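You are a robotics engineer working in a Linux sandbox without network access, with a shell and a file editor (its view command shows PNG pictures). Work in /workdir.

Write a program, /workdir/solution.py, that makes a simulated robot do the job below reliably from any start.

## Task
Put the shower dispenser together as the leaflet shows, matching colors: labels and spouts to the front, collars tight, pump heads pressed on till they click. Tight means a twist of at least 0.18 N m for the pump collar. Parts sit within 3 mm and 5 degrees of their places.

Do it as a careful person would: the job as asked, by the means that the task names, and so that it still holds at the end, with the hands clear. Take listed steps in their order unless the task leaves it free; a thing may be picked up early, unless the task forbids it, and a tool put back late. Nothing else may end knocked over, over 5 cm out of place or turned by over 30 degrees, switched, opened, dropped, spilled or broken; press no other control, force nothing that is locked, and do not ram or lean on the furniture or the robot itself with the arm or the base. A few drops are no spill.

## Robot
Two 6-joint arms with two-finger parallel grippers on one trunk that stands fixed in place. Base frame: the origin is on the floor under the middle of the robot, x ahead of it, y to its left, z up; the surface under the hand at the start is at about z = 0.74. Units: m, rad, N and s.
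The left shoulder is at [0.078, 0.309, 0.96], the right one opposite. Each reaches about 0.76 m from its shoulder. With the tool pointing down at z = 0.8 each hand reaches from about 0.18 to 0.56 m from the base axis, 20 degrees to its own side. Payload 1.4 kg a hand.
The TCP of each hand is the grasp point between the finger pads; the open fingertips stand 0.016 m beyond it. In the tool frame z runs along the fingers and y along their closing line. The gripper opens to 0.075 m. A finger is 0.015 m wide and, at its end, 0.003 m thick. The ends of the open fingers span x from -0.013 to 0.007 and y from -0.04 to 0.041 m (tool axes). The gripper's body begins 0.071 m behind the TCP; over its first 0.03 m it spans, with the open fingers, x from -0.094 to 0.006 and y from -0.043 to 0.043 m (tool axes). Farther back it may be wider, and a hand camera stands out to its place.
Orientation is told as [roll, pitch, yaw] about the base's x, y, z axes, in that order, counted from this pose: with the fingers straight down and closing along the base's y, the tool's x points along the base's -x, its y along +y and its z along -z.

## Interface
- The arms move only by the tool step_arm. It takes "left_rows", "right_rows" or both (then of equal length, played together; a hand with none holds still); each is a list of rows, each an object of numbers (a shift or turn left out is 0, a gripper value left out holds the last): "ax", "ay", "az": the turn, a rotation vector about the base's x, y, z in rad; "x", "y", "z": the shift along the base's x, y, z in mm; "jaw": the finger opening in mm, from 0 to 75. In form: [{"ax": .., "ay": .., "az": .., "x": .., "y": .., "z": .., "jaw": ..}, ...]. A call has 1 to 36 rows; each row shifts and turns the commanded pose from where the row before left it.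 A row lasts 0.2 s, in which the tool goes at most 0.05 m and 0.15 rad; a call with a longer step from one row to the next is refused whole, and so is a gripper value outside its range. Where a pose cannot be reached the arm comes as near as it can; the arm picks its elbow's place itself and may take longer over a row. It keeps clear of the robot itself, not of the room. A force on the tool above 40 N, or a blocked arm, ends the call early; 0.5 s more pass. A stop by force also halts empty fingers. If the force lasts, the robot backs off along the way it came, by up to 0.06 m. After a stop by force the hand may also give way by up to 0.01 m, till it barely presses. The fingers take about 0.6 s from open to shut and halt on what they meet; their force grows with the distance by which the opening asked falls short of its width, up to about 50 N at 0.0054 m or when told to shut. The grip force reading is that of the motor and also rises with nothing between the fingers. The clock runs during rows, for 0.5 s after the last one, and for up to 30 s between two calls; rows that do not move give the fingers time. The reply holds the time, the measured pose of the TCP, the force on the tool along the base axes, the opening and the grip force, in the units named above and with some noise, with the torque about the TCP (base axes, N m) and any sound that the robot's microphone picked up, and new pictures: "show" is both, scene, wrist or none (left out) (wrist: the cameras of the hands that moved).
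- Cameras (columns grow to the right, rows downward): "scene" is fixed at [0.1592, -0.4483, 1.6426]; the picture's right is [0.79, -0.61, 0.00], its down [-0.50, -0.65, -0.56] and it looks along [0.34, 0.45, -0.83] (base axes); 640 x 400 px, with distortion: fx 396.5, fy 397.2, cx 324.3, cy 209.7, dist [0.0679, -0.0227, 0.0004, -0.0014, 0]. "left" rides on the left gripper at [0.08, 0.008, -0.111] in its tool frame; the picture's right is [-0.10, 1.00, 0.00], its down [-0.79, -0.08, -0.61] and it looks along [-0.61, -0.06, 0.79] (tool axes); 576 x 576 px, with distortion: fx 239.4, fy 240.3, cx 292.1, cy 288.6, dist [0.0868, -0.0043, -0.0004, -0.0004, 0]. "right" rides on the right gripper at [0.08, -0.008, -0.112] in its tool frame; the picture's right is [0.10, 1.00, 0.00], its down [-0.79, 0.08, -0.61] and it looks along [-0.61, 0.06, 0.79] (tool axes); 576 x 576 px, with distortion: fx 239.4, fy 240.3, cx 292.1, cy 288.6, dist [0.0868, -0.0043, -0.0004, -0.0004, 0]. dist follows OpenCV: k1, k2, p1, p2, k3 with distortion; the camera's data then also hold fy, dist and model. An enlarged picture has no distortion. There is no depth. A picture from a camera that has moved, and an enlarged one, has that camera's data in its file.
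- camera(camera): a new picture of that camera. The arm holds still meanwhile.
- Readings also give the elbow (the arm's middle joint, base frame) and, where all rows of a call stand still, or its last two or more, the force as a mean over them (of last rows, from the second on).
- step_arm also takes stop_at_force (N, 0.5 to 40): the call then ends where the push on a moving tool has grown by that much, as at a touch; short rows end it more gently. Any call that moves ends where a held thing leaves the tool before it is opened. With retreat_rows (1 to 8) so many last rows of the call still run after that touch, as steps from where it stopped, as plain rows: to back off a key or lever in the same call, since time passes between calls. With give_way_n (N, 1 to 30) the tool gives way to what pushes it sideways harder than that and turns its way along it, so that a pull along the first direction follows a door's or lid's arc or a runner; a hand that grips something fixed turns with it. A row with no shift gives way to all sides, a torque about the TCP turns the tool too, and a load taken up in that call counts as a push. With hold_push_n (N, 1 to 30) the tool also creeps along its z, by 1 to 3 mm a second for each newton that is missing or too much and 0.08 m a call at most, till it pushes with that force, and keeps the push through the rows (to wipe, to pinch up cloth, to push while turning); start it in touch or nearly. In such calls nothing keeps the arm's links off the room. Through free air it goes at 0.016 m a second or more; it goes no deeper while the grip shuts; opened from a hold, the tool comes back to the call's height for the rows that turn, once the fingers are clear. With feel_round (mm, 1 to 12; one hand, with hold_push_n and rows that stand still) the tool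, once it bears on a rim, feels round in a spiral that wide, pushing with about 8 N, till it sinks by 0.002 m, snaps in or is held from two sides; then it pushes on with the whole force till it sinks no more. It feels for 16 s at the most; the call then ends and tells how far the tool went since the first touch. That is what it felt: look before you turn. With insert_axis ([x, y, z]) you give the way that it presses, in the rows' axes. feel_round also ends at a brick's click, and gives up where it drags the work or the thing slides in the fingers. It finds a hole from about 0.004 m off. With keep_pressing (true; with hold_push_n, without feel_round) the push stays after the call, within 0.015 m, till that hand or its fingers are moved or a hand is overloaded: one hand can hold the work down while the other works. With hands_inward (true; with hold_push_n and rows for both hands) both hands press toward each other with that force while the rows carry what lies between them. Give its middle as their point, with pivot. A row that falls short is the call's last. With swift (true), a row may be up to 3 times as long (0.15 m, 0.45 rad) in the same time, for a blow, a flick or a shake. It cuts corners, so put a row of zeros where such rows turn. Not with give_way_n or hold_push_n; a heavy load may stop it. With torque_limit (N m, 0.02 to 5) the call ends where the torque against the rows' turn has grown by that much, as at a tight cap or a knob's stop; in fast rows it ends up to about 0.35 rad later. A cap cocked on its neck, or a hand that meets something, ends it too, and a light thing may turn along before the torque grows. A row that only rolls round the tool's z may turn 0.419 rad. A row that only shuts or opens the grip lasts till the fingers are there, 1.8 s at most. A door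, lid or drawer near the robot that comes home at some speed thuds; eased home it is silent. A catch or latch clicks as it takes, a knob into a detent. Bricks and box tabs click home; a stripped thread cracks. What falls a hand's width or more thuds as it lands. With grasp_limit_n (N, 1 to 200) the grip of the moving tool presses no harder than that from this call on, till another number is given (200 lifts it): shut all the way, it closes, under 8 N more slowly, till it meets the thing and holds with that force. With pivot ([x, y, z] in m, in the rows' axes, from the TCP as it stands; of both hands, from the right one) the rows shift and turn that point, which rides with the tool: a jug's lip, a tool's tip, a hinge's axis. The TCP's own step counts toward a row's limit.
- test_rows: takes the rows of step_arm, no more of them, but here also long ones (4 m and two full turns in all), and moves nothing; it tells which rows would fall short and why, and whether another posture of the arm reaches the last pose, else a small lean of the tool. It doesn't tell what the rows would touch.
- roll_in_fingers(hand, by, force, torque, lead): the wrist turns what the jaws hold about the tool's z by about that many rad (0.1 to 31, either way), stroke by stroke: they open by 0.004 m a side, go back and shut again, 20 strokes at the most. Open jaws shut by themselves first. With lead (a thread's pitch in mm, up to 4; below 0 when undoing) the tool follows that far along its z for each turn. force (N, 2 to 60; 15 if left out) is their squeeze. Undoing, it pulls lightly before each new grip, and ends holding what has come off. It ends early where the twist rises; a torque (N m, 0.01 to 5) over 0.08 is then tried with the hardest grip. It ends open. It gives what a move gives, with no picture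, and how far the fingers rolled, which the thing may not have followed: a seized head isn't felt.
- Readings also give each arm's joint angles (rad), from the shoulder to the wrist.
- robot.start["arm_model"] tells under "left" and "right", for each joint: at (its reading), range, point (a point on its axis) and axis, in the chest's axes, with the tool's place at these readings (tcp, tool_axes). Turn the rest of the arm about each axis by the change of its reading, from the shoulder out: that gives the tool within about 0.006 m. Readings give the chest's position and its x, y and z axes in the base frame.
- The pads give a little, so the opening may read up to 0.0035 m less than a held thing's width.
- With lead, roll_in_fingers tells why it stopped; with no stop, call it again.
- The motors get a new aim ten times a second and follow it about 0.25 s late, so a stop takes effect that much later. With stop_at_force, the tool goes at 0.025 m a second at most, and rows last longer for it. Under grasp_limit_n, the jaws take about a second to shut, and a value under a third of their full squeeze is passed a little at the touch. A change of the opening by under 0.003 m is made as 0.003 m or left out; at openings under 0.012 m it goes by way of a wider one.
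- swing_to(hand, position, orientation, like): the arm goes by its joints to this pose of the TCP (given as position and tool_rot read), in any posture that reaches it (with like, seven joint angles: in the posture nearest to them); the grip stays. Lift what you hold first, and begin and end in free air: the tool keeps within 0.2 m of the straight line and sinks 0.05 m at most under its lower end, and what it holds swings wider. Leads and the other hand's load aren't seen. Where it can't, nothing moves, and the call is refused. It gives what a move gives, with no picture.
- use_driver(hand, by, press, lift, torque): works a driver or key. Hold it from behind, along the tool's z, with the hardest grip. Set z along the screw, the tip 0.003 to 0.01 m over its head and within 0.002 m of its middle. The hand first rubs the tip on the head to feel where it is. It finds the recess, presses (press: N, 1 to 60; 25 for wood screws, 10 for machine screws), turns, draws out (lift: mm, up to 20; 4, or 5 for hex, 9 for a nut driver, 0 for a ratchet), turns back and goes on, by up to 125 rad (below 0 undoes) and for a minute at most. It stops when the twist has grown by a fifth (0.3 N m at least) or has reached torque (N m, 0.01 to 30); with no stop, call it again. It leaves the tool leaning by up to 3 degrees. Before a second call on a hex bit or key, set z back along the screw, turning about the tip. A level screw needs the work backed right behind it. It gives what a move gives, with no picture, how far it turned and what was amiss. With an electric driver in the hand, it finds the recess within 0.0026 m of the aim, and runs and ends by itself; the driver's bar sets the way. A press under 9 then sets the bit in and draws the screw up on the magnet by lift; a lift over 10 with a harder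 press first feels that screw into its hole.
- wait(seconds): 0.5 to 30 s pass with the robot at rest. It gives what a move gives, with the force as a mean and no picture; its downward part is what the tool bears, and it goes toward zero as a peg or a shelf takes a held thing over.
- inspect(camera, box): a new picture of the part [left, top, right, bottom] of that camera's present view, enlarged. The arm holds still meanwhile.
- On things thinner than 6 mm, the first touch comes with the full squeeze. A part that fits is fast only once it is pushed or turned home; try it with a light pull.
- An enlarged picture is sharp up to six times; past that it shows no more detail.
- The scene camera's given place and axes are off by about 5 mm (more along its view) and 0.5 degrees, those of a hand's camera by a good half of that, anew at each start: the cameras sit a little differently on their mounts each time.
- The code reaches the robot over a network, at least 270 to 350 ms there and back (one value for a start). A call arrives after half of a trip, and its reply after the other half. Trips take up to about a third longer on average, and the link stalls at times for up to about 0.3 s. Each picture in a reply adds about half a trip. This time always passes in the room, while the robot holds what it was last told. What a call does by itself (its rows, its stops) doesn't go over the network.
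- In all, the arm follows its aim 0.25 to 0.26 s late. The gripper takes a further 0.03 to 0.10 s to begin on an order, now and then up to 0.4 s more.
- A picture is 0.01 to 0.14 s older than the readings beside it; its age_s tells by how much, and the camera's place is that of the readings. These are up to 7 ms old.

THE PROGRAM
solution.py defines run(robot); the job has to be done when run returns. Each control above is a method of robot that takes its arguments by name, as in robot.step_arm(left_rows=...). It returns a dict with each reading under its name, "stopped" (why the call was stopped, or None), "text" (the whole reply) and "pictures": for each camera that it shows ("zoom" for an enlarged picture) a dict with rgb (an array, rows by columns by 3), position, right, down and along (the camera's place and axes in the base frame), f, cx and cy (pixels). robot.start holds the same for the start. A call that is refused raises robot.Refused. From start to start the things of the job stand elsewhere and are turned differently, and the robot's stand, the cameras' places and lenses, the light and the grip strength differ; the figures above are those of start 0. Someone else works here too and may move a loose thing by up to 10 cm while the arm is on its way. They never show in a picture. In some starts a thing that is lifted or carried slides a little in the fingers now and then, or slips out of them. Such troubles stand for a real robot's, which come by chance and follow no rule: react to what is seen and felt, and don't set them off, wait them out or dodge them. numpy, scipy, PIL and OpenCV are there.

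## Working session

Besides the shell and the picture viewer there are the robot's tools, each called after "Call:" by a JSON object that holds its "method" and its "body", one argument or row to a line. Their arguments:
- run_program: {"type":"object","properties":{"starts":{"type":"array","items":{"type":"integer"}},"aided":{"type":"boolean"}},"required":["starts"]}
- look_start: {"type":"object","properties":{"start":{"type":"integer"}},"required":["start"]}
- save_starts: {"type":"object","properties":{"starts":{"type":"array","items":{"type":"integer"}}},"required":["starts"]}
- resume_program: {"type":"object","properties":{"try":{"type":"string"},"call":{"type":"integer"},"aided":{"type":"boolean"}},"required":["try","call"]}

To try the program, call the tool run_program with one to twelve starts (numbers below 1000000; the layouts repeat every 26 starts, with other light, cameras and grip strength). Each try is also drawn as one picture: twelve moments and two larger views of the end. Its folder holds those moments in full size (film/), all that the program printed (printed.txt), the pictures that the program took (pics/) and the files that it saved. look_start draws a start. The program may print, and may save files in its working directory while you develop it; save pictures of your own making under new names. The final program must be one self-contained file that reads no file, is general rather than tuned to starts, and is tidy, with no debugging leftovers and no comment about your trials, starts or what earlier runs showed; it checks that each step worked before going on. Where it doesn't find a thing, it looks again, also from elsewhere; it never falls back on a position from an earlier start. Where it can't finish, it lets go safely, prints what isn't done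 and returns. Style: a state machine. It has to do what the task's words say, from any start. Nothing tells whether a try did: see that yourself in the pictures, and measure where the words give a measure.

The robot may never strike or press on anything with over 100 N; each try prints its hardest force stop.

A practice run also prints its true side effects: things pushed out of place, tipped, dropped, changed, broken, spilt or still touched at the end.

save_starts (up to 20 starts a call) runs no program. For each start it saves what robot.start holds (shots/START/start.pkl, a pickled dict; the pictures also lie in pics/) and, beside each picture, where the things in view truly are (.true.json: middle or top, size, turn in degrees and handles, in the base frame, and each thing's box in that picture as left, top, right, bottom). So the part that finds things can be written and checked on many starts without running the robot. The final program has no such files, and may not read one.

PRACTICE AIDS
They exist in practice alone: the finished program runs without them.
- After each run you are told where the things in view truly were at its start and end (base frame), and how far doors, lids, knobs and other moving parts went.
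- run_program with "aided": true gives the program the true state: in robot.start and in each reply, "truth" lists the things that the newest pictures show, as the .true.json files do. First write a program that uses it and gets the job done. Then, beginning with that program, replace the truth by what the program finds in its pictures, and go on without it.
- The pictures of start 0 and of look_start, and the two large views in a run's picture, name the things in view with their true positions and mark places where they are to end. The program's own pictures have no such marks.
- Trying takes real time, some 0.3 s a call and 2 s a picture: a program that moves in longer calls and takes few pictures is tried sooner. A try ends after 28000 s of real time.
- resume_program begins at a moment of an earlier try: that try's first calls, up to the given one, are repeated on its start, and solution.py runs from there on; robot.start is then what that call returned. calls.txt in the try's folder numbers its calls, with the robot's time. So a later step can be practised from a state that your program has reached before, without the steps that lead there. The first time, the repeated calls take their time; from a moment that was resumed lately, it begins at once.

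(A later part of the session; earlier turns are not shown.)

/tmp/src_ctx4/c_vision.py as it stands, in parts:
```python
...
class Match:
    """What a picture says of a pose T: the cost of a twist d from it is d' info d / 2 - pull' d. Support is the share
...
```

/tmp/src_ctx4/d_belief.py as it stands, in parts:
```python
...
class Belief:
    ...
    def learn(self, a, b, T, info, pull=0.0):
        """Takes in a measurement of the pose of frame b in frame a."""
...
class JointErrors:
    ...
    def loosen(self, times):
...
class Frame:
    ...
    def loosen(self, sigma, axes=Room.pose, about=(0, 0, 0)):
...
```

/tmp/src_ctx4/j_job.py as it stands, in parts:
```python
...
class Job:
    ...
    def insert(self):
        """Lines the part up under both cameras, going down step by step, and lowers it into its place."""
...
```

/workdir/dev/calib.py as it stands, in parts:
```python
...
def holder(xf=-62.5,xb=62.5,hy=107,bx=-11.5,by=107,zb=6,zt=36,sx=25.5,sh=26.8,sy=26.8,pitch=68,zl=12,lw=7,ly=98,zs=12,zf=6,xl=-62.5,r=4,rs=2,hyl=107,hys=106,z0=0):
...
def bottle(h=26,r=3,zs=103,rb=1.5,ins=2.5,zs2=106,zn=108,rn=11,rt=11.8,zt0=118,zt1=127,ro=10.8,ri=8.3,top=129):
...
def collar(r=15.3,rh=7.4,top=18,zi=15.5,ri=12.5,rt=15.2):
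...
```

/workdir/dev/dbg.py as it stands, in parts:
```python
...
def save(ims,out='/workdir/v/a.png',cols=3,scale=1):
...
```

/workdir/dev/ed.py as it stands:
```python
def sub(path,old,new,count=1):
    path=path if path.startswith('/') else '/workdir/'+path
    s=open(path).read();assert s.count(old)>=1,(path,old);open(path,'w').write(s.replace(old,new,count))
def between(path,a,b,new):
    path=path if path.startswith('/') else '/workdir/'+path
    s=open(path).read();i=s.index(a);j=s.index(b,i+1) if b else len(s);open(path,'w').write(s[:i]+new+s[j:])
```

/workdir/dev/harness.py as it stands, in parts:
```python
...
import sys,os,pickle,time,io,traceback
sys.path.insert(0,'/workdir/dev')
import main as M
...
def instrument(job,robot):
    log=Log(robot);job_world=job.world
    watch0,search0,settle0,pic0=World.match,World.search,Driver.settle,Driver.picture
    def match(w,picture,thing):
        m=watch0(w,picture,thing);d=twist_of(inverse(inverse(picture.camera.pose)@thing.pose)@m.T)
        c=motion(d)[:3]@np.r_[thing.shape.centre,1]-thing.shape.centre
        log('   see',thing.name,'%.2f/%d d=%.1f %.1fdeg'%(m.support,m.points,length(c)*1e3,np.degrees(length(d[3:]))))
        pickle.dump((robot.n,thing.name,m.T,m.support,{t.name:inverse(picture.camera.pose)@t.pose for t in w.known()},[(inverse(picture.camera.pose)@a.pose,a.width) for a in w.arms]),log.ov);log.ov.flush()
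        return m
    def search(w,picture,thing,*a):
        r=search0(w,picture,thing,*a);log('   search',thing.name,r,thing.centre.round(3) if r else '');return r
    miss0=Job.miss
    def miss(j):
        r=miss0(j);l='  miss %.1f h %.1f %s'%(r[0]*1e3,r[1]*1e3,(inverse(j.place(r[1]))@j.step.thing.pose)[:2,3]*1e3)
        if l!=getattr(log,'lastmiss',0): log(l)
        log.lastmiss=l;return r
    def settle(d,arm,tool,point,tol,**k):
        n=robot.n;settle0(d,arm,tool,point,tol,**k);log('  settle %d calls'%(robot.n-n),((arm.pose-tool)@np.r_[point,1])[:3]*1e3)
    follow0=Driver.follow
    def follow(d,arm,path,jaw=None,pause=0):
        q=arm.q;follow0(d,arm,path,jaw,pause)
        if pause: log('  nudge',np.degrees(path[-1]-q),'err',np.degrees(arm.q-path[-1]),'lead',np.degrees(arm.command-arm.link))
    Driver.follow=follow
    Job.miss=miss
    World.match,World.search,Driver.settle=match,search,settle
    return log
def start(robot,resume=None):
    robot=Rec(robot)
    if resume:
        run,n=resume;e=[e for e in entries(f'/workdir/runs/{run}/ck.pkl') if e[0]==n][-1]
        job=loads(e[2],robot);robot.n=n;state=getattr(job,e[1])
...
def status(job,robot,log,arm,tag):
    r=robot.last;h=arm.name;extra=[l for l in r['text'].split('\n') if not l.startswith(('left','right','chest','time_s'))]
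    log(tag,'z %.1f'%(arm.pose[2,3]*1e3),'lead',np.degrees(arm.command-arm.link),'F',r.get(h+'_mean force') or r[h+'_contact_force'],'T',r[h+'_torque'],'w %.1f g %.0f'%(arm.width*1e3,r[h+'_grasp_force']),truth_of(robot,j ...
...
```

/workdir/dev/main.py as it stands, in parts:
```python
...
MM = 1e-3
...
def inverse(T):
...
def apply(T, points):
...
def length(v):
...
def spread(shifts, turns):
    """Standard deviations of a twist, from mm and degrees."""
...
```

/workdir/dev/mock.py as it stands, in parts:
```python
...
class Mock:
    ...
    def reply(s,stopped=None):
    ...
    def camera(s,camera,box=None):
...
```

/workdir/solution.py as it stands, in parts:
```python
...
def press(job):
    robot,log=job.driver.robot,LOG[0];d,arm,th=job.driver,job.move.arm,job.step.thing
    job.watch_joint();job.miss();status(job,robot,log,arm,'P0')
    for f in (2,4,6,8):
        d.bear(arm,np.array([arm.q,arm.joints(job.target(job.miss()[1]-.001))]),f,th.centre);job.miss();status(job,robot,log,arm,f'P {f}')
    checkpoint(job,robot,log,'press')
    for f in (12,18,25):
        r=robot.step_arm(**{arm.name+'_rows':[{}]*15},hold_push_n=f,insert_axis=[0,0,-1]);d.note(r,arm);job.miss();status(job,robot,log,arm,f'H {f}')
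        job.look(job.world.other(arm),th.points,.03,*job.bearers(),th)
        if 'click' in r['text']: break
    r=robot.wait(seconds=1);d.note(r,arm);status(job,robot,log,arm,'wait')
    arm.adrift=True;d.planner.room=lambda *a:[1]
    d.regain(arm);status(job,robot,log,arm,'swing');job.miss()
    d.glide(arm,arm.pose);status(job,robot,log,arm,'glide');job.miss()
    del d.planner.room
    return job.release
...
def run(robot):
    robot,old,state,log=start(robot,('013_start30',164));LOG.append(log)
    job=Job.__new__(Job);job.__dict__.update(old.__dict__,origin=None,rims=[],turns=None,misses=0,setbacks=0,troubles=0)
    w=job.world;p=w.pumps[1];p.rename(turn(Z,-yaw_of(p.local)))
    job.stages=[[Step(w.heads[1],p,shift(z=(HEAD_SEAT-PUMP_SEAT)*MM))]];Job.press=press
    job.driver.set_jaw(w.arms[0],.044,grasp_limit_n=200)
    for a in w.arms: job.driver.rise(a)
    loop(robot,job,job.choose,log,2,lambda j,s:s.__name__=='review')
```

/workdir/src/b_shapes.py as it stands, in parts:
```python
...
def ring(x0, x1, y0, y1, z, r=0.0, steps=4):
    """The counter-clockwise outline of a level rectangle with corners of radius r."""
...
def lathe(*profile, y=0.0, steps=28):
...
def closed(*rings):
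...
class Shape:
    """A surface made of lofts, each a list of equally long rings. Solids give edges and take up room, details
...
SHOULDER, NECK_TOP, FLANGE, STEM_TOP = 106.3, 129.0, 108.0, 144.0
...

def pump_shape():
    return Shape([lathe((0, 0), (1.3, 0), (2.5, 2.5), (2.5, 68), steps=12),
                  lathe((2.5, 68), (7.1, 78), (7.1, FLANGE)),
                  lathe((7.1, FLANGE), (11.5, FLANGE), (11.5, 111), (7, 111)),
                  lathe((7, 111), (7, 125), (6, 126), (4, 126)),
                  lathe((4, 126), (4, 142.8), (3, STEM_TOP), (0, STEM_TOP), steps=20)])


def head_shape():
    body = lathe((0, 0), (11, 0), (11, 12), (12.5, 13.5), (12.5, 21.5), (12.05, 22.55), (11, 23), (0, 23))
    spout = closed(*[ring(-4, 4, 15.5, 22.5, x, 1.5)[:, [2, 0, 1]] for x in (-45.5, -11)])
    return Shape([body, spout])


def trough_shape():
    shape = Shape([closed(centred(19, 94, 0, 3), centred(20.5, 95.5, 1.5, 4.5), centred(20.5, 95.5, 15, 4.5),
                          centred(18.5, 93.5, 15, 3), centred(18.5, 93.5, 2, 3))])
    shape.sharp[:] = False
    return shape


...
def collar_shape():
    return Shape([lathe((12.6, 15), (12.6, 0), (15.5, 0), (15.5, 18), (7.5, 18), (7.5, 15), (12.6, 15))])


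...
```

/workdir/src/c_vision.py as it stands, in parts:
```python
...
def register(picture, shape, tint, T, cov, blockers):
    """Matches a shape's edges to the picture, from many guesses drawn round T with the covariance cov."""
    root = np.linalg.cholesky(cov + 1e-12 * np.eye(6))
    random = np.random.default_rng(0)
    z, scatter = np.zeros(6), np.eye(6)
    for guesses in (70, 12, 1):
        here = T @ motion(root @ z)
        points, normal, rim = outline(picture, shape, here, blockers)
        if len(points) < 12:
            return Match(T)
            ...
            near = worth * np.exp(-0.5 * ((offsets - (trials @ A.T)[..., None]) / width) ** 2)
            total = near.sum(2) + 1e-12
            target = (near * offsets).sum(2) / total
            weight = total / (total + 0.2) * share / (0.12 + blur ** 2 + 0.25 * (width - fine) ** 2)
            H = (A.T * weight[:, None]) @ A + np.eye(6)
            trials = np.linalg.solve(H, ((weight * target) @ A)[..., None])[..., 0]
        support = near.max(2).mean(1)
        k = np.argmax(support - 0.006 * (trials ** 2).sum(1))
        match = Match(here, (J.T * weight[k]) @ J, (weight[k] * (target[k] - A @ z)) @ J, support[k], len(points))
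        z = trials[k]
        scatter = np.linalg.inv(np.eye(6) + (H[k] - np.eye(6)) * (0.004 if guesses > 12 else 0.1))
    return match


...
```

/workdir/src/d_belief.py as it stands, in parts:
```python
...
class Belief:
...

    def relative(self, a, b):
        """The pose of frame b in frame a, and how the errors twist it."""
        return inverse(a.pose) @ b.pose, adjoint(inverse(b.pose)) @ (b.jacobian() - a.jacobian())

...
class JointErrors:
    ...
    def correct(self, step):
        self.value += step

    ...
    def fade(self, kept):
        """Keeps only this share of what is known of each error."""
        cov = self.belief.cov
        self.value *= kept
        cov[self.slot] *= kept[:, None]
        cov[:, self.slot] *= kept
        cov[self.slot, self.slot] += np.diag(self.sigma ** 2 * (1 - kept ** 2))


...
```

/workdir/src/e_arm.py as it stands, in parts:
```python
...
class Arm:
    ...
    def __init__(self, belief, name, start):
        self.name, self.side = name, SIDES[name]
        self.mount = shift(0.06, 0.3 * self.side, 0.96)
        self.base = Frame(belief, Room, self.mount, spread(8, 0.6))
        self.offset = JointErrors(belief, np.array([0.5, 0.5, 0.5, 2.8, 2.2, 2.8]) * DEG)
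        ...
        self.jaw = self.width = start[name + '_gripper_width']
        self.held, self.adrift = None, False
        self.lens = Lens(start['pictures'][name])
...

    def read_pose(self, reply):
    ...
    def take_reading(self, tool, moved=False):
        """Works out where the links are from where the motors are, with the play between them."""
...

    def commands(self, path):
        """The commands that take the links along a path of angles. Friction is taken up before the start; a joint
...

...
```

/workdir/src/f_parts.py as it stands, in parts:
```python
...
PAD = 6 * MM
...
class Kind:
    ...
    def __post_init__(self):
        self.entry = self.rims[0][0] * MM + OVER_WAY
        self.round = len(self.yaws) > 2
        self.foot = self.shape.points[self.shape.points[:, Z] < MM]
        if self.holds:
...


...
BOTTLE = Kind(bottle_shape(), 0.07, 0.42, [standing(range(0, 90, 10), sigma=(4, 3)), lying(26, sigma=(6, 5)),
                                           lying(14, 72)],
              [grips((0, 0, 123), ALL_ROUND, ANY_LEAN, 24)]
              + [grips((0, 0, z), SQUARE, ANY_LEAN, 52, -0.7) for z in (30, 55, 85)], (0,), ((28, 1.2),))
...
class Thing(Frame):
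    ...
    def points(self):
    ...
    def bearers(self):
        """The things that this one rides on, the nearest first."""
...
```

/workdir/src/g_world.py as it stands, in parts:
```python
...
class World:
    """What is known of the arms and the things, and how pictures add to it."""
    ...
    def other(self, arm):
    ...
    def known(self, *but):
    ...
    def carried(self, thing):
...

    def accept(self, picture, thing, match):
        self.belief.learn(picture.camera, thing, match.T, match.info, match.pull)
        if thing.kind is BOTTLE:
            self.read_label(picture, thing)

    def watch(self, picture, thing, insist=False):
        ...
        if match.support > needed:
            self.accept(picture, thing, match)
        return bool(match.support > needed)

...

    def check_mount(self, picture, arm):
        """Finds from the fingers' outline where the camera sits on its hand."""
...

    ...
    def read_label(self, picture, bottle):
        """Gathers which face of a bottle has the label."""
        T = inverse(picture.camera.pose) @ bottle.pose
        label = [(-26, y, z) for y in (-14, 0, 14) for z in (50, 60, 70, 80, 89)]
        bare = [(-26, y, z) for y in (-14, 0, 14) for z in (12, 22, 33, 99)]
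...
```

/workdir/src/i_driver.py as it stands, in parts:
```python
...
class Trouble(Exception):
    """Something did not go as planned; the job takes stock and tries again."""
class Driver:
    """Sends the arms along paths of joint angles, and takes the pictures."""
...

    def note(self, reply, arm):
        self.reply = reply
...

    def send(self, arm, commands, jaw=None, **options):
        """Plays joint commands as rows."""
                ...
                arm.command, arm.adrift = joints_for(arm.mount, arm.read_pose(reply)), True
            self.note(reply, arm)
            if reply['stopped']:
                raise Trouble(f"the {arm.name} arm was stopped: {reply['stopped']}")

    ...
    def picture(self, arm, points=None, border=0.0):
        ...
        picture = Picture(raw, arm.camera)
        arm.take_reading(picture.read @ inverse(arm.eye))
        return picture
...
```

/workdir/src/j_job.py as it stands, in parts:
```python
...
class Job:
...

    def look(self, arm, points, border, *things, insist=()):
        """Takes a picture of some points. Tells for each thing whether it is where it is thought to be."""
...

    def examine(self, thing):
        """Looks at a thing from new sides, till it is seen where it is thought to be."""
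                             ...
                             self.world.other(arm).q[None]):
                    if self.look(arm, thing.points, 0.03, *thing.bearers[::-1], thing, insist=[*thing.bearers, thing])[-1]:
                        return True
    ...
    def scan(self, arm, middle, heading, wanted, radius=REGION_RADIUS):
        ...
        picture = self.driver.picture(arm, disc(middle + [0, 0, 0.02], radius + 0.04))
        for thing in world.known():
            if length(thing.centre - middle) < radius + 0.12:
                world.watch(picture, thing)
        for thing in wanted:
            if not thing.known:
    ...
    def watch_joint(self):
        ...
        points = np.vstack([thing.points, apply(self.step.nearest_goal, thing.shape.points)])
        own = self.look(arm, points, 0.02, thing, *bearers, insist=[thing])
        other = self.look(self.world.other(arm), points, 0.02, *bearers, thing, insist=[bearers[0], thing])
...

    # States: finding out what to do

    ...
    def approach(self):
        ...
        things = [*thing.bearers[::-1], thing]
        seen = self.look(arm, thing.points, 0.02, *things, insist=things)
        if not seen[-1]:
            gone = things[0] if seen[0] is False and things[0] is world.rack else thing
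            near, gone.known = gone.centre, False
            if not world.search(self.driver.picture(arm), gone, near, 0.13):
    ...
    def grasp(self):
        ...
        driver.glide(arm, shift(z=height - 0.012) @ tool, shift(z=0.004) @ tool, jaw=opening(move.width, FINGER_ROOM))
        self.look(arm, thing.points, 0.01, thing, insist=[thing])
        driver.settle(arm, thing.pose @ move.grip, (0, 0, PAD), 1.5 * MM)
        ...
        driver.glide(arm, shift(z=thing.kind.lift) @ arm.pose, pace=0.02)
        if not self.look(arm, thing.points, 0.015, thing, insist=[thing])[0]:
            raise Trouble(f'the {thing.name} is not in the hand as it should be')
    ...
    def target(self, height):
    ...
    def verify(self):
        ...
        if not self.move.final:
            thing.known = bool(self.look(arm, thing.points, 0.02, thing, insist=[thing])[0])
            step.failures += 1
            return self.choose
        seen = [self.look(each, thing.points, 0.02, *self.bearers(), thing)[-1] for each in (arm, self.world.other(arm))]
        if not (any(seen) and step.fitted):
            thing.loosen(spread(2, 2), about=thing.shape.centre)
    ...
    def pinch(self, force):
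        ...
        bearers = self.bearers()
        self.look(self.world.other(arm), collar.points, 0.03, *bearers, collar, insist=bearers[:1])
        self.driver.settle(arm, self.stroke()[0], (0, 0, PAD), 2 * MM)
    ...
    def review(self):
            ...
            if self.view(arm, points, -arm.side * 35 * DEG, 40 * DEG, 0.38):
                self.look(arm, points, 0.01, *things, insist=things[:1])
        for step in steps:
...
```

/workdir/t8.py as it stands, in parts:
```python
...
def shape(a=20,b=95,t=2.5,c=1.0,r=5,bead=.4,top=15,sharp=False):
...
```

```bash
cd /workdir && cat > /tmp/e.py <<'E'
import sys;sys.path.insert(0,'/workdir/dev')
from ed import *
B='src/b_shapes.py'
between(B,'def pump_shape','def trough_shape','''def pump_shape():
    return Shape([lathe((0, 0), (1.3, 0), (2.45, 2.5), (2.45, 67), steps=12),
                  lathe((2.45, 67), (7.05, 77), (7.05, FLANGE)),
                  lathe((7.05, FLANGE), (11.45, FLANGE), (11.45, 111), (7, 111)),
                  lathe((7, 111), (7, 123), (6, 125), (4, 125)),
                  lathe((4, 125), (4, 142), (3, STEM_TOP), (0, STEM_TOP), steps=20)])


def head_shape():
    body = lathe((0, 0), (11, 0), (11, 12), (12.4, 16), (12.4, 21.5), (11.95, 22.55), (10.9, 23), (0, 23))
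    spout = closed(*[ring(k - 3.95, 3.95 - k, 15.4 + k, 22.2 - k, x, 1.7 - k)[:, [2, 0, 1]]
                     for x, k in ((-46, 1.4), (-45.4, 0.45), (-44.3, 0), (-11.5, 0))])
    return Shape([body, spout])


''')
sub(B,'lathe((12.6, 15), (12.6, 0), (15.5, 0), (15.5, 18), (7.5, 18), (7.5, 15), (12.6, 15))','lathe((12.6, 15), (12.6, 0), (15.4, 0), (15.7, 0.6), (15.7, 18), (7.5, 18), (7.5, 15), (12.6, 15))')
V='src/c_vision.py'
sub(V,'''        match = Match(here, (J.T * weight[k]) @ J, (weight[k] * (target[k] - A @ z)) @ J, support[k], len(points))
        z = trials[k]
        scatter = np.linalg.inv(np.eye(6) + (H[k] - np.eye(6)) * (0.004 if guesses > 12 else 0.1))
    return match
''','''        misses, z = target[k] - A @ z, trials[k]
        scatter = np.linalg.inv(np.eye(6) + (H[k] - np.eye(6)) * (0.004 if guesses > 12 else 0.1))
    outward = points - points.mean(0)
    flaws = np.c_[0.7 * blur * rim, 0.2 * MM * (gain * outward).sum(1) / length(outward).mean()]
    weighted = (J.T - J.T * weight[k] @ flaws @ np.linalg.solve(flaws.T * weight[k] @ flaws + np.eye(2), flaws.T)) * weight[k]
    return Match(here, weighted @ J, weighted @ misses, support[k], len(points))
''')
sub(V,'''    """Matches a shape's edges to the picture, from many guesses drawn round T with the covariance cov."""''','''    """Matches a shape's edges to the picture, from many guesses drawn round T with the covariance cov. It allows for
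    two flaws of the shape, being a little too fat and too large, so its size says little of how far it is."""''')
D='src/d_belief.py'
sub(D,'''    def relative(self, a, b):''','''    def save(self):
        return self.cov.copy(), [dict(vars(member)) for member in self.members]

    def restore(self, saved):
        self.cov = saved[0].copy()
        for member, values in zip(self.members, saved[1]):
            vars(member).update(values)

    def relative(self, a, b):''')
sub(D,'self.value += step','self.value = self.value + step')
sub(D,'self.value *= kept','self.value = self.value * kept')
G='src/g_world.py'
between(G,'    def accept(','    def check_mount','''    def check(self, picture, thing):
        """Corrects the estimate by a thing in a picture, if it is there. Gives the match."""
        match = self.match(picture, thing)
        if match.points >= 20 and match.support > thing.kind.needed:
            self.belief.learn(picture.camera, thing, match.T, match.info, match.pull)
        return match

    def watch(self, pictures, things, insist=()):
        """Corrects the estimate by some things in some pictures. Gives, for each picture and thing, 1 if it is there,
        -1 if it is not, and 0 if that can't be seen. To insist on a thing is to allow, where the outlines fit badly,
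        that it has slid or that the arms are farther off than they use to be."""
        def worth(matches):
            return sum(max(m.support * (m.points >= 20), thing.kind.needed - 0.03) for (_, thing), m in matches.items())

        before = self.belief.save()
        matches = {(picture, thing): self.check(picture, thing) for picture in pictures for thing in things}
        if insist and any(m.points >= 20 and m.support < 0.52 for m in matches.values()):
            first = self.belief.save()
            self.belief.restore(before)
            self.doubt(insist)
            wider = {pair: self.check(*pair) for pair in sorted(matches, key=lambda pair: -matches[pair].points)}
            if worth(wider) > worth(matches) + 0.08:
                matches = wider
            else:
                self.belief.restore(first)
        seen = {pair: np.sign(m.support - pair[1].kind.needed) * (m.points >= 20) for pair, m in matches.items()}
        for (picture, thing), there in seen.items():
            if there > 0:
                self.read_label(picture, thing)
        return np.array([[seen[picture, thing] for thing in things] for picture in pictures])

    def doubt(self, things):
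        for thing in dict.fromkeys([thing, *thing.bearers][-1] for thing in things):
            if self.carried(thing):
                pads = apply(inverse(thing.local), np.array([[0, 0, PAD]]))[0]
                thing.loosen(spread([4, 0.5, 4], [2, 9, 2]), thing.parent.pose, pads)
            else:
                thing.loosen(spread([5, 5, 0.1], [0.05, 0.05, 3]), about=thing.shape.centre)
        for arm in self.arms:
            arm.posture.loosen(2)

''')
sub(G,'''        self.accept(picture, thing, match)
        return True''','''        self.belief.learn(picture.camera, thing, match.T, match.info, match.pull)
        self.read_label(picture, thing)
        return True''')
sub(G,'''        T = inverse(picture.camera.pose) @ bottle.pose
        label''','''        if bottle.kind is not BOTTLE:
            return
        T = inverse(picture.camera.pose) @ bottle.pose
        label''')
sub('src/f_parts.py','''        self.round = len''','''        self.needed = max(0.31, 0.72 * self.support)        # to see it where it is expected
        self.round = len''')
A='src/e_arm.py'
sub(A,'self.held, self.adrift = None, False','self.held, self.adrift, self.resting = None, False, None')
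sub(A,'''    def commands(self, path):''','''    def take_view(self, camera):
        """Takes the camera's pose that came with a picture: as a reading, or else to mend the drift between the two."""
        if self.resting is None:
            self.take_reading(camera @ inverse(self.eye))
        else:
            self.eye = inverse(self.resting) @ camera

    def commands(self, path):''')
I='src/i_driver.py'
between(I,'    def note(','    def send(','''    def note(self, reply, arm, paused=False):
        self.reply = reply
        for each in self.world.arms:
            each.take_reading(each.read_pose(reply), moved=each is arm)
            each.resting = each.read_pose(reply) if paused or each is not arm else None
            each.width = reply[each.name + '_gripper_width']

''')
sub(I,'''            self.note(reply, arm)
            if reply['stopped']:
                raise''','''            self.note(reply, arm, paused=np.abs(steps[-2:]).max() < 1e-6)
            if reply['stopped']:
                raise''')
sub(I,'arm.take_reading(picture.read @ inverse(arm.eye))','arm.take_view(picture.read)')
J='src/j_job.py'
between(J,'    def look(','    def examine','''    def look(self, arms, points, border, *things, insist=()):
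        """Takes pictures of some points with some hands' cameras, and watches things in them."""
        return self.world.watch([self.driver.picture(arm, points, border) for arm in arms], things, insist)

    def sees(self, arm, thing, border):
        """Whether a hand's camera shows a thing about where it is thought to be."""
        return self.look([arm], thing.points, border, *thing.bearers[::-1], thing, insist=[thing])[0, -1] > 0

''')
sub(J,'if self.look(arm, thing.points, 0.03, *thing.bearers[::-1], thing, insist=[*thing.bearers, thing])[-1]:','if self.sees(arm, thing, 0.03):')
sub(J,'''        for thing in world.known():
            if length(thing.centre - middle) < radius + 0.12:
                world.watch(picture, thing)
''','''        world.watch([picture], [thing for thing in world.known() if length(thing.centre - middle) < radius + 0.12])
''')
between(J,'        own = self.look(arm, points','    # States: finding out','''        seen = self.look([arm, self.world.other(arm)], points, 0.02, *bearers, thing, insist=[bearers[0], thing]) > 0
        if not seen[:, :-1].any():
            self.world.holder.known = False
            raise Trouble(f'the {bearers[0].name} is not where it was')
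        if not seen[:, -1].any():
            raise Trouble(f'the {thing.name} is not where it should be')

''')
between(J,'        seen = self.look(arm, thing.points, 0.02, *things','            near, gone','''        seen = self.look([arm], thing.points, 0.02, *things, insist=things)[0]
        if seen[-1] <= 0:
            gone = things[0] if seen[0] < 0 and things[0] is world.rack else thing
''')
sub(J,'self.look(arm, thing.points, 0.01, thing, insist=[thing])','self.sees(arm, thing, 0.01)')
sub(J,'if not self.look(arm, thing.points, 0.015, thing, insist=[thing])[0]:','if not self.sees(arm, thing, 0.015):')
sub(J,'self.look(arm, thing.points, 0.015, thing, insist=[thing])','self.sees(arm, thing, 0.015)')
sub(J,'bool(self.look(arm, thing.points, 0.02, thing, insist=[thing])[0])','self.sees(arm, thing, 0.02)')
sub(J,'''        seen = [self.look(each, thing.points, 0.02, *self.bearers(), thing)[-1] for each in (arm, self.world.other(arm))]
        if not (any(seen) and step.fitted):''','''        seen = self.look([arm, self.world.other(arm)], thing.points, 0.02, *self.bearers(), thing, insist=[thing])
        if not (seen[:, -1].max() > 0 and step.fitted):''')
sub(J,'self.look(self.world.other(arm), collar.points','self.look([self.world.other(arm)], collar.points')
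sub(J,'self.look(arm, points, 0.01, *things','self.look([arm], points, 0.01, *things')
H='dev/harness.py'
sub(H,"r=robot.last;h=arm.name","r=job.driver.reply;h=arm.name")
sub(H,"pickle.dump((robot.n,thing.name,m.T","pickle.dump((picture.n,thing.name,m.T")
sub(H,"log('   see',thing.name,","log('   see',picture.n,thing.name,")
sub(H,"    Driver.follow=follow\n","""    Driver.follow=follow
    def picture(d,*a,**k):
        p=pic0(d,*a,**k);p.n=robot.n;return p
    Driver.picture=picture
    doubt0=World.doubt
    def doubt(w,t): log('   doubt');doubt0(w,t)
    World.doubt=doubt
""")
sub('solution.py',"job.look(job.world.other(arm)","job.look([job.world.other(arm)]")
sub('solution.py',"    w=job.world;","    for a in job.world.arms: a.resting=None\n    w=job.world;")
E
python3 /tmp/e.py && ./build.sh && grep -n "look(\|watch(" src/*.py && cat dev/mock.py | head -80
```

```text
src/g_world.py:83:    def watch(self, pictures, things, insist=()):
src/j_job.py:83:    def look(self, arms, points, border, *things, insist=()):
src/j_job.py:85:        return self.world.watch([self.driver.picture(arm, points, border) for arm in arms], things, insist)
src/j_job.py:89:        return self.look([arm], thing.points, border, *thing.bearers[::-1], thing, insist=[thing])[0, -1] > 0
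src/j_job.py:108:        world.watch([picture], [thing for thing in world.known() if length(thing.centre - middle) < radius + 0.12])
src/j_job.py:156:        seen = self.look([arm, self.world.other(arm)], points, 0.02, *bearers, thing, insist=[bearers[0], thing]) > 0
src/j_job.py:266:        seen = self.look([arm], thing.points, 0.02, *things, insist=things)[0]
src/j_job.py:418:        seen = self.look([arm, self.world.other(arm)], thing.points, 0.02, *self.bearers(), thing, insist=[thing])
src/j_job.py:462:        self.look([self.world.other(arm)], collar.points, 0.03, *bearers, collar, insist=bearers[:1])
src/j_job.py:538:                self.look([arm], points, 0.01, *things, insist=things[:1])
"""offline stand-in for the robot: kinematic arms with friction, truth-fed vision"""
import sys;sys.path.insert(0,'/workdir/dev')
from harness import *
import copy
ST=pickle.load(open('/workdir/shots/0/start.pkl','rb'))
class Mock:
    Refused=RuntimeError
    def __init__(s,seed,board=None,lie=None):
        s.r=r=np.random.default_rng(seed);s.t=0.;s.n=0;s.hits={};s.pics=0
        bx,by=board or [(.548,-.02),(.498,-.02),(.448,.13),(.498,.03),(.498,.08),(.448,-.02),(.398,.03),(.398,.13),(.448,.08),(.548,.03)][seed%10]
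        B=shift(bx,by,MAT);s.B=B;U=r.uniform;P={}
        P['holder']=B@shift(.045);P['rack']=B@shift(.11,-.26);P['yoke']=B@shift(-.095,-.255,.012)
        for k in range(3):
            P[f'pump {k+1}']=P['rack']@shift(0,.05-.05*k,.011);P[f'collar {k+1}']=B@shift(.005+U(-.02,.02),-.19-.065*k+U(-.012,.012))
        s.shape={t.name:t.shape for t in World(ST).things};s.kind={t.name:t.kind for t in World(ST).things}
        def put(n,f,gap=.008):
            for _ in range(500):
                T=f();pts=apply(T,s.shape[n].points)
                if all(s.shape[m].distance(apply(inverse(Q),pts)).min()>gap and s.shape[n].distance(apply(inverse(T)@Q,s.shape[m].points)).min()>gap for m,Q in P.items()): break
            P[n]=T
        put('trough',lambda:B@shift(U(-.135,-.06),U(-.04,.06))@turn(Z,r.normal(0,.35)))
        for c,y in zip(COLOURS,(.316,.17,.245)): put(c+' head',lambda:B@shift(U(-.125,-.07),y+U(-.04,.02))@turn(Z,U(0,7)))
        lie=r.random()<.4 if lie is None else lie;lc=COLOURS[r.integers(3)]
        for c in COLOURS:
            if lie and c==lc: put(c+' bottle',lambda:shift(min(bx+U(.16,.21),.715),by+U(.27,.34),TABLE+.026)@turn(Z,U(-.3,.7))@turn(Y,np.pi/2)@turn(Z,r.integers(4)*np.pi/2))
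            else: put(c+' bottle',lambda:B@shift(U(-.04,.135),U(.16,.33))@turn(Z,U(0,7)),.02)
        s.P=P;s.on={'pump 1':'rack','pump 2':'rack','pump 3':'rack'};s.A={}
        w=World(ST)
        for a in w.arms:
            s.A[a.name]=dict(mount=a.mount,base=a.mount@motion(r.normal(0,1,6)*spread(4,.3)),off=r.normal(0,1,6)*np.array([.6,.6,.6,2.2,2,2.2])*DEG,q=a.link.copy(),cmd=chain(a.mount,a.link)[-1],jaw=.075,width=.075,held=None,eye=a.eye,cam=a.eye@motion(r.normal(0,1,6)*spread(2,.2)),side=a.side)
        s.start=dict(ST);s.last={};s.turns={}
    def tool(s,h): a=s.A[h];return chain(a['base'],a['q']+a['off'])[-1]
    def reply(s,stopped=None):
        d=dict(stopped=stopped,text='',time_s=s.t,pictures={})
        for h,a in s.A.items():
            T=chain(a['mount'],a['q'])[-1];d[h+'_position']=T[:3,3];d[h+'_tool_rot']=Rotation.from_matrix((T@inverse(DOWN))[:3,:3]).as_euler('xyz');d[h+'_gripper_width']=a['width'];d[h+'_torque']=[0,0,.5];d[h+'_grasp_force']=0;d[h+'_contact_force']=[0,0,0]
        s.last=d;return d
    def hit(s,k,v):
        if v<-.001: s.hits[k]=min(s.hits.get(k,(0,0)),(round(v*1e3),s.n))
    def step_arm(s,**kw):
        s.n+=1;h='left' if 'left_rows' in kw else 'right';a=s.A[h];rows=kw[h+'_rows'];assert 1<=len(rows)<=36
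        s.t+=.2*len(rows)+.85
        for row in rows:
            v=np.array([row.get(k,0) for k in 'xyz'])*MM;w=np.array([row.get(k,0) for k in('ax','ay','az')]);assert length(v)<=.05 and length(w)<=.15,(v,w)
            a['cmd']=pose(Rotation.from_rotvec(w).as_matrix()@a['cmd'][:3,:3],a['cmd'][:3,3]+v);c=joints_for(a['mount'],a['cmd'])
            k=s.r.uniform(.8,1.2,6);a['q']=np.clip(a['q'],c-k*np.array([.3,.75,.45,.7,.55,.5])*DEG,c+k*np.array([.3,.8,.8,.5,.5,.4])*DEG)
            T=s.tool(h)
            if a['held']: s.P[a['held'][0]]=T@a['held'][1]
            if 'jaw' in row: s.set_jaw(h,row['jaw']*MM)
            b=hand_balls(a['width'],a['side']);pts=apply(T,b[:,:3]);s.hit((h,'table'),(pts[:,Z]-b[:,3]-TABLE).min())
            for n,Q in s.P.items():
                if a['held'] and a['held'][0]==n: continue
                d=(s.shape[n].distance(apply(inverse(Q),pts))-b[:,3])
                s.hit((h,n),(d[FINGERS:] if n=='trough' else d[TIPS:]).min())
        return s.reply()
    def set_jaw(s,h,jaw):
        a=s.A[h];T=s.tool(h);pad=apply(T,np.array([[0,0,PAD]]))[0];a['jaw']=jaw
        if a['held']:
            if jaw>a['held'][2]: s.drop(a['held'][0]);a['held']=None;a['width']=jaw
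            return
        best=None
        for n,Q in s.P.items():
            k=s.kind[n]
            if k.holds:
                d=length(apply(Q@k.grips,np.array([[0,0,PAD]]))[:,0]-pad);i=np.argmin(d)
                if d[i]<.011 and jaw<k.widths[i]<a['width'] and (best is None or k.widths[i]>best[2]): best=d[i],n,k.widths[i],apply(inverse(T)@Q@k.grips[i],np.array([[0,0,PAD]]))[0]
        if best and best[1].startswith('collar') and best[1] in s.on:
            n=best[1];a['width']=.031;s.t+=.8;s.turns[n]=s.turns.get(n,0)+1;s.P[n]=s.P[s.on[n]]@shift(z=max(117,123-s.turns[n])*MM)
        elif best:
            _,n,w,p=best;a['held']=(n,shift(y=-p[Y])@inverse(T)@s.P[n],w);a['width']=w-.001;s.on.pop(n,0);s.t+=.4
        else: a['width']=jaw
    def drop(s,n):
        Q=s.P[n];H=s.P['holder'];k=s.kind[n];bottles=[c+' bottle' for c in COLOURS if c+' bottle' in s.on]
        seats={id(TROUGH):[('holder',H@shift(-.03335,0,.008))],id(YOKE):[('holder',H@shift(.0255,0,.1143))],id(BOTTLE):[('holder',H@shift(.0255,y*MM,.008)) for y in SOCKETS]}.get(id(k)) or [(b,s.P[b]@shift(z={id(PUMP):PUMP_SEAT,id(COLLAR):COLLAR_SEAT+6,id(HEAD):HEAD_SEAT}[id(k)]*MM)) for b in bottles]
        for on,G in seats:
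            D=inverse(G)@Q
            if length(D[:2,3])<.006 and D[Z,3]<.03:
                yaw=np.arctan2(D[Y,X],D[X,X]);s.P[n]=G@turn(Z,yaw if k in(PUMP,COLLAR,HEAD) else np.round(yaw/np.pi*2)*np.pi/2);s.on[n]=on;return
        if Q[Z,Z]>.7: s.P[n]=shift(*Q[:2,3],MAT)@turn(Z,np.arctan2(Q[Y,X],Q[X,X]))
        else:
```

```bash
cd /workdir && sed -n 80,140p dev/mock.py; cat t4.py; sed -i 's/^    job.stages=\[\[Step/    for k,v in vars(w.arms[0]).items(): pass\n    job.stages=[[Step/' solution.py; cat solution.py
```

```text
        else:
            G=shift(*Q[:2,3],MAT+.026)@turn(Z,np.arctan2(Q[Y,Z],Q[X,Z]))@turn(Y,np.pi/2);D=inverse(G)@Q;s.P[n]=G@turn(Z,np.round(np.arctan2(D[Y,X],D[X,X])/np.pi*2)*np.pi/2)
    def swing_to(s,hand,position,orientation):
        s.n+=1;s.A[hand]['cmd']=pose(Rotation.from_euler('xyz',orientation).as_matrix(),position)@DOWN;s.t+=1.5;return s.reply()
    def wait(s,seconds): s.n+=1;s.t+=seconds+.35;return s.reply()
    def camera(s,camera,box=None):
        s.n+=1;s.t+=.5;s.pics+=1;a=s.A[camera];C=chain(a['mount'],a['q'])[-1]@a['eye'];raw=dict(ST['pictures'][camera],position=C[:3,3],right=C[:3,0],down=C[:3,1],along=C[:3,2],true=s.tool(camera)@a['cam'],hand=camera)
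        if box:
            assert min(box)>=0 and max(box)<=576;k=576/(box[2]-box[0]);raw.update(f=raw['f']*k,fy=raw['f']*k,cx=(raw['cx']-box[0])*k,cy=(raw['cy']-box[1])*k,dist=None)
        return dict(pictures={'zoom' if box else camera:raw})
    inspect=camera
def patch(m):
    def init(p,raw,camera):
        Lens.__init__(p,raw);p.camera=camera;u,_,vt=np.linalg.svd(np.c_[raw['right'],raw['down'],raw['along']]);p.read=pose(u@vt,raw['position']);p.true=raw.get('true');p.hand=raw.get('hand')
    Picture.__init__=init
    def twins(t): return [n for n in m.P if m.kind[n] is t.kind and (t.kind in(PUMP,COLLAR) or n==t.name)]
    def nearest(t,n,view,T):
        yaws={id(BOTTLE):4,id(TROUGH):2,id(YOKE):2,id(RACK):2,id(PUMP):360,id(COLLAR):360}.get(id(t.kind),1);S=view@m.P[n]@turn(Z,np.arange(yaws)*2*np.pi/yaws)
        return S[np.argmax((S[:,:3,:3]*T[:3,:3]).sum((1,2)))]
    def measure(w,p,t,S,T):
        pts,normal,rim=outline(p,t.shape,S,w.blockers(p.camera,t),most=60)
        if len(pts)<6: return Match(T)
        Pp=apply(S,pts);uv=p.project(Pp);g=np.stack([((p.project(Pp+1e-5*a)-uv)*normal).sum(1) for a in S[:3,:3].T],1)/1e-5;J=np.c_[g,np.cross(pts,g)]
        k=25/len(pts)/(.12+(p.f[0]/np.median(Pp[:,Z])*.2*MM)**2);return Match(S,J.T@J*k,J.T@m.r.normal(0,1,len(pts))*k**.5*.7,.7,len(pts)*4)
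    def match(w,p,t):
        m.t+=.15;T,J=w.belief.relative(p.camera,t);view=inverse(p.true);S=min((nearest(t,n,view,T) for n in twins(t)),key=lambda S:length((S-T)[:3,3]))
        d=twist_of(inverse(T)@S);C=J@w.belief.cov@J.T+np.diag(spread(1.5,1)**2);mm=measure(w,p,t,S,T)
        if d@np.linalg.solve(C,d)>45: return Match(T,points=measure(w,p,t,T,T).points,support=.1)
        return mm
    def search(w,p,t,middle,radius):
        m.t+=.5;view=inverse(p.true)
        for n in twins(t):
            S=view@m.P[n];T=p.camera.pose@S;c=apply(T,t.shape.centre[None])
            if t.kind is BOTTLE: k=turn(Z,m.r.integers(4)*np.pi/2);S=S@k;T=T@k
            if length((c[0]-middle)[:2])>radius or c[0,Z]>.86 or any(o.shape.distance(apply(inverse(o.pose),c))[0]<.004 for o in w.known(t)): continue
            mm=measure(w,p,t,S,S)
            if mm.points<40 or p.inside(p.project(apply(S,t.shape.points))).mean()<.75: continue
            Q=m.P[n]@(k if t.kind is BOTTLE else np.eye(4));G=pose(Q[:3,:3],[*T[:2,3],Q[Z,3]])
            t.restart(Room,G,t.kind.rests[0].sigma,t.shape.centre);t.known,t.label=True,np.zeros(4);w.accept(p,t,mm);return True
        return False
    def mount(w,p,arm): w.belief.learn(arm.camera,arm,inverse(m.A[arm.name]['cam'])@motion(m.r.normal(0,1,6)*spread(.4,.1)),np.diag(spread(.5,.3)**-2))
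    def label(w,p,b):
        T=inverse(p.camera.pose)@b.pose;S=inverse(p.true)@m.P[b.name]
        for k in range(4):
            F=T@turn(Z,k*np.pi/2);c=apply(F,np.array([[-.026,0,.07]]))
            if unit(c[0])@F[:3,X]>.2 and p.inside(p.project(c))[0] and not hidden(c,w.blockers(p.camera,b))[0]: b.label[k]+=1 if F[:3,X]@S[:3,X]>.7 else -1
    World.match,World.search,World.check_mount,World.read_label=match,search,mount,label
    World.read_dots=lambda w,p:np.eye(3)[::-1].copy()
def trial(seed,verbose=False,hook=None,**kw):
    m=Mock(seed,**kw);patch(m);job=Job(m);state=job.survey;t0=time.process_time();seq=[];troubles=[]
    while state and m.t<2500:
        if verbose: print(m.n,'%.0f'%m.t,state.__name__,job.step.thing.name if job.step else '',end=' | ')
        if state.__name__=='release': seq.append(job.step.thing.name.split()[-1 if job.step.thing.tint in COLOURS else 0][:2]+job.move.arm.name[0].upper()+'%.0f'%np.degrees(np.arccos(-job.move.arm.pose[2,2]))+('' if job.move.final else '*'))
        if hook: hook(m,job,state)
        try: state=state()
        except Trouble as t:
            troubles.append(f'{state.__name__}: {t}')
            state=job.recover
            if len(troubles)>5: break
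    ok=sum(n in m.on and m.on[n]!='rack' for n in m.P);lab=all((inverse(m.P['holder'])@m.P[c+' bottle'])[0,0]>.9 for c in COLOURS)
    print(seed,m.B[:2,3],'placed',ok,'' if lab else 'LABEL','t=%.0f cpu=%.0f pics=%d'%(m.t,time.process_time()-t0,m.pics),' '.join(seq),m.hits or '',troubles or '',list(m.turns.values()))
from dev.dbg import *
from harness import entries
import sys
st=pickle.load(open('shots/0/start.pkl','rb'));W=World(st)
def walk(run):
    cmd={};out=[]
    for n,name,kw,r,tag in entries(f'runs/{run}/rec.pkl'):
        if not cmd: cmd={a.name:a.read_pose(r) for a in W.arms};eye={a.name:inverse(a.read_pose(r))@Picture(rec.unpack(r)['pictures'][a.name],None).read for a in W.arms};last={}
        if name in('camera','inspect'):
            p=list(r['pictures'].values())[0];u,_,vt=np.linalg.svd(np.c_[p['right'],p['down'],p['along']]);a=W.arms[kw['camera']=='right']
            if a.name in last: last[a.name]['later']=joints_for(a.mount,pose(u@vt,p['position'])@inverse(eye[a.name]))
        if name!='step_arm': continue
        if r['stopped']: break
        for a in W.arms:
            rows=kw.get(a.name+'_rows')
            if not rows: continue
            for row in rows:
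                v=np.array([row.get(k,0) for k in 'xyz'])*MM;w=np.array([row.get(k,0) for k in('ax','ay','az')]);T=cmd[a.name];cmd[a.name]=pose(Rotation.from_rotvec(w).as_matrix()@T[:3,:3],T[:3,3]+v)
            e=dict(n=n,a=a,rows=len(rows),c=joints_for(a.mount,cmd[a.name]),q=joints_for(a.mount,a.read_pose(r)),r=r,prev=last.get(a.name),later=None);last[a.name]=e;out.append(e)
    return out
if __name__=='__main__':
  lo,hi=int(sys.argv[2]),int(sys.argv[3]);d=lambda v:' '.join('%5.2f'%x for x in np.degrees(v))
  for e in walk(sys.argv[1]):
    p=e['prev']
    if p and lo<=e['n']<=hi:
        q0=p['later'] if p['later'] is not None else p['q']
        print(e['n'],e['a'].name[0],e['rows'],'| c-q0',d(e['c']-q0),'| lead',d(e['c']-e['q']),'| creep',d(e['later']-e['q']) if e['later'] is not None else '')
import sys,os;sys.path.insert(0,'/workdir/dev')
from harness import *
def press(job):
    robot,log=job.driver.robot,LOG[0];d,arm,th=job.driver,job.move.arm,job.step.thing
    job.watch_joint();job.miss();status(job,robot,log,arm,'P0')
    for f in (2,4,6,8):
        d.bear(arm,np.array([arm.q,arm.joints(job.target(job.miss()[1]-.001))]),f,th.centre);job.miss();status(job,robot,log,arm,f'P {f}')
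    checkpoint(job,robot,log,'press')
    for f in (12,18,25):
        r=robot.step_arm(**{arm.name+'_rows':[{}]*15},hold_push_n=f,insert_axis=[0,0,-1]);d.note(r,arm);job.miss();status(job,robot,log,arm,f'H {f}')
        job.look([job.world.other(arm)],th.points,.03,*job.bearers(),th)
        if 'click' in r['text']: break
    r=robot.wait(seconds=1);d.note(r,arm);status(job,robot,log,arm,'wait')
    arm.adrift=True;d.planner.room=lambda *a:[1]
    d.regain(arm);status(job,robot,log,arm,'swing');job.miss()
    d.glide(arm,arm.pose);status(job,robot,log,arm,'glide');job.miss()
    del d.planner.room
    return job.release
LOG=[]
def run(robot):
    robot,old,state,log=start(robot,('013_start30',164));LOG.append(log)
    job=Job.__new__(Job);job.__dict__.update(old.__dict__,origin=None,rims=[],turns=None,misses=0,setbacks=0,troubles=0)
    for a in job.world.arms: a.resting=None
    w=job.world;p=w.pumps[1];p.rename(turn(Z,-yaw_of(p.local)))
    for k,v in vars(w.arms[0]).items(): pass
    job.stages=[[Step(w.heads[1],p,shift(z=(HEAD_SEAT-PUMP_SEAT)*MM))]];Job.press=press
    job.driver.set_jaw(w.arms[0],.044,grasp_limit_n=200)
    for a in w.arms: job.driver.rise(a)
    loop(robot,job,job.choose,log,2,lambda j,s:s.__name__=='review')
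```

Call:
{"method": "resume_program", "body": {
  "try": "013_start30",
  "call": 164,
  "aided": true
}}

```text
start 30: the program ran to its end; ended at 525 s after 156 calls; force stops 0; side effects: none; picture: runs/015_start30/film.png
truly, at the start (base frame, m): square shampoo bottle middle [0.495, 0.406, 0.812], turned -115.0 degrees; dip tube pump middle [0.608, -0.13, 0.831], turned -90.0 degrees; square conditioner bottle middle [0.622, 0.363, 0.812], turned -117.0 degrees; dip tube pump middle [0.608, -0.18, 0.831], turned -90.0 degrees; square body wash bottle middle [0.596, 0.253, 0.812], turned -86.0 degrees; dip tube pump middle [0.608, -0.23, 0.831], turned -90.0 degrees; bamboo neck yoke middle [0.403, -0.175, 0.763], turned -90.0 degrees; long drip trough middle [0.42, 0.106, 0.755], turned 106.0 degrees; pump collar middle [0.503, -0.11, 0.757], turned -90.0 degrees; teal pump head middle [0.382, 0.396, 0.759], turned -75.0 degrees; pump collar middle [0.503, -0.175, 0.757], turned -90.0 degrees; purple pump head middle [0.389, 0.256, 0.759], turned 24.0 degrees; pump collar middle [0.503, -0.24, 0.757], turned -90.0 degrees; orange pump head middle [0.381, 0.325, 0.759], turned -90.0 degrees; dispenser board middle [0.498, 0.08, 0.803], turned -90.0 degrees; bamboo dispenser holder middle [0.543, 0.08, 0.766], turned -90.0 degrees
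truly, at the end (base frame, m): square shampoo bottle middle [0.495, 0.406, 0.812], turned -115.0 degrees; dip tube pump middle [0.608, -0.13, 0.831], turned -90.0 degrees; square conditioner bottle middle [0.533, 0.073, 0.825], turned -84.0 degrees; dip tube pump middle [0.538, 0.075, 0.853], turned -43.0 degrees; square body wash bottle middle [0.596, 0.253, 0.812], turned -86.0 degrees; dip tube pump middle [0.608, -0.23, 0.831], turned -90.0 degrees; bamboo neck yoke middle [0.403, -0.175, 0.763], turned -90.0 degrees; long drip trough middle [0.419, 0.106, 0.755], turned 106.0 degrees; pump collar middle [0.503, -0.11, 0.757], turned -90.0 degrees; teal pump head middle [0.382, 0.396, 0.759], turned -75.0 degrees; pump collar middle [0.543, 0.074, 0.885], turned -75.0 degrees; purple pump head middle [0.539, 0.062, 0.926], turned -39.0 degrees; pump collar middle [0.503, -0.24, 0.757], turned -90.0 degrees; orange pump head middle [0.381, 0.325, 0.759], turned -90.0 degrees
223 verify the purple head is not in its place
272 choose the purple head is nowhere to be seen
320 choose the purple head is nowhere to be seen
```

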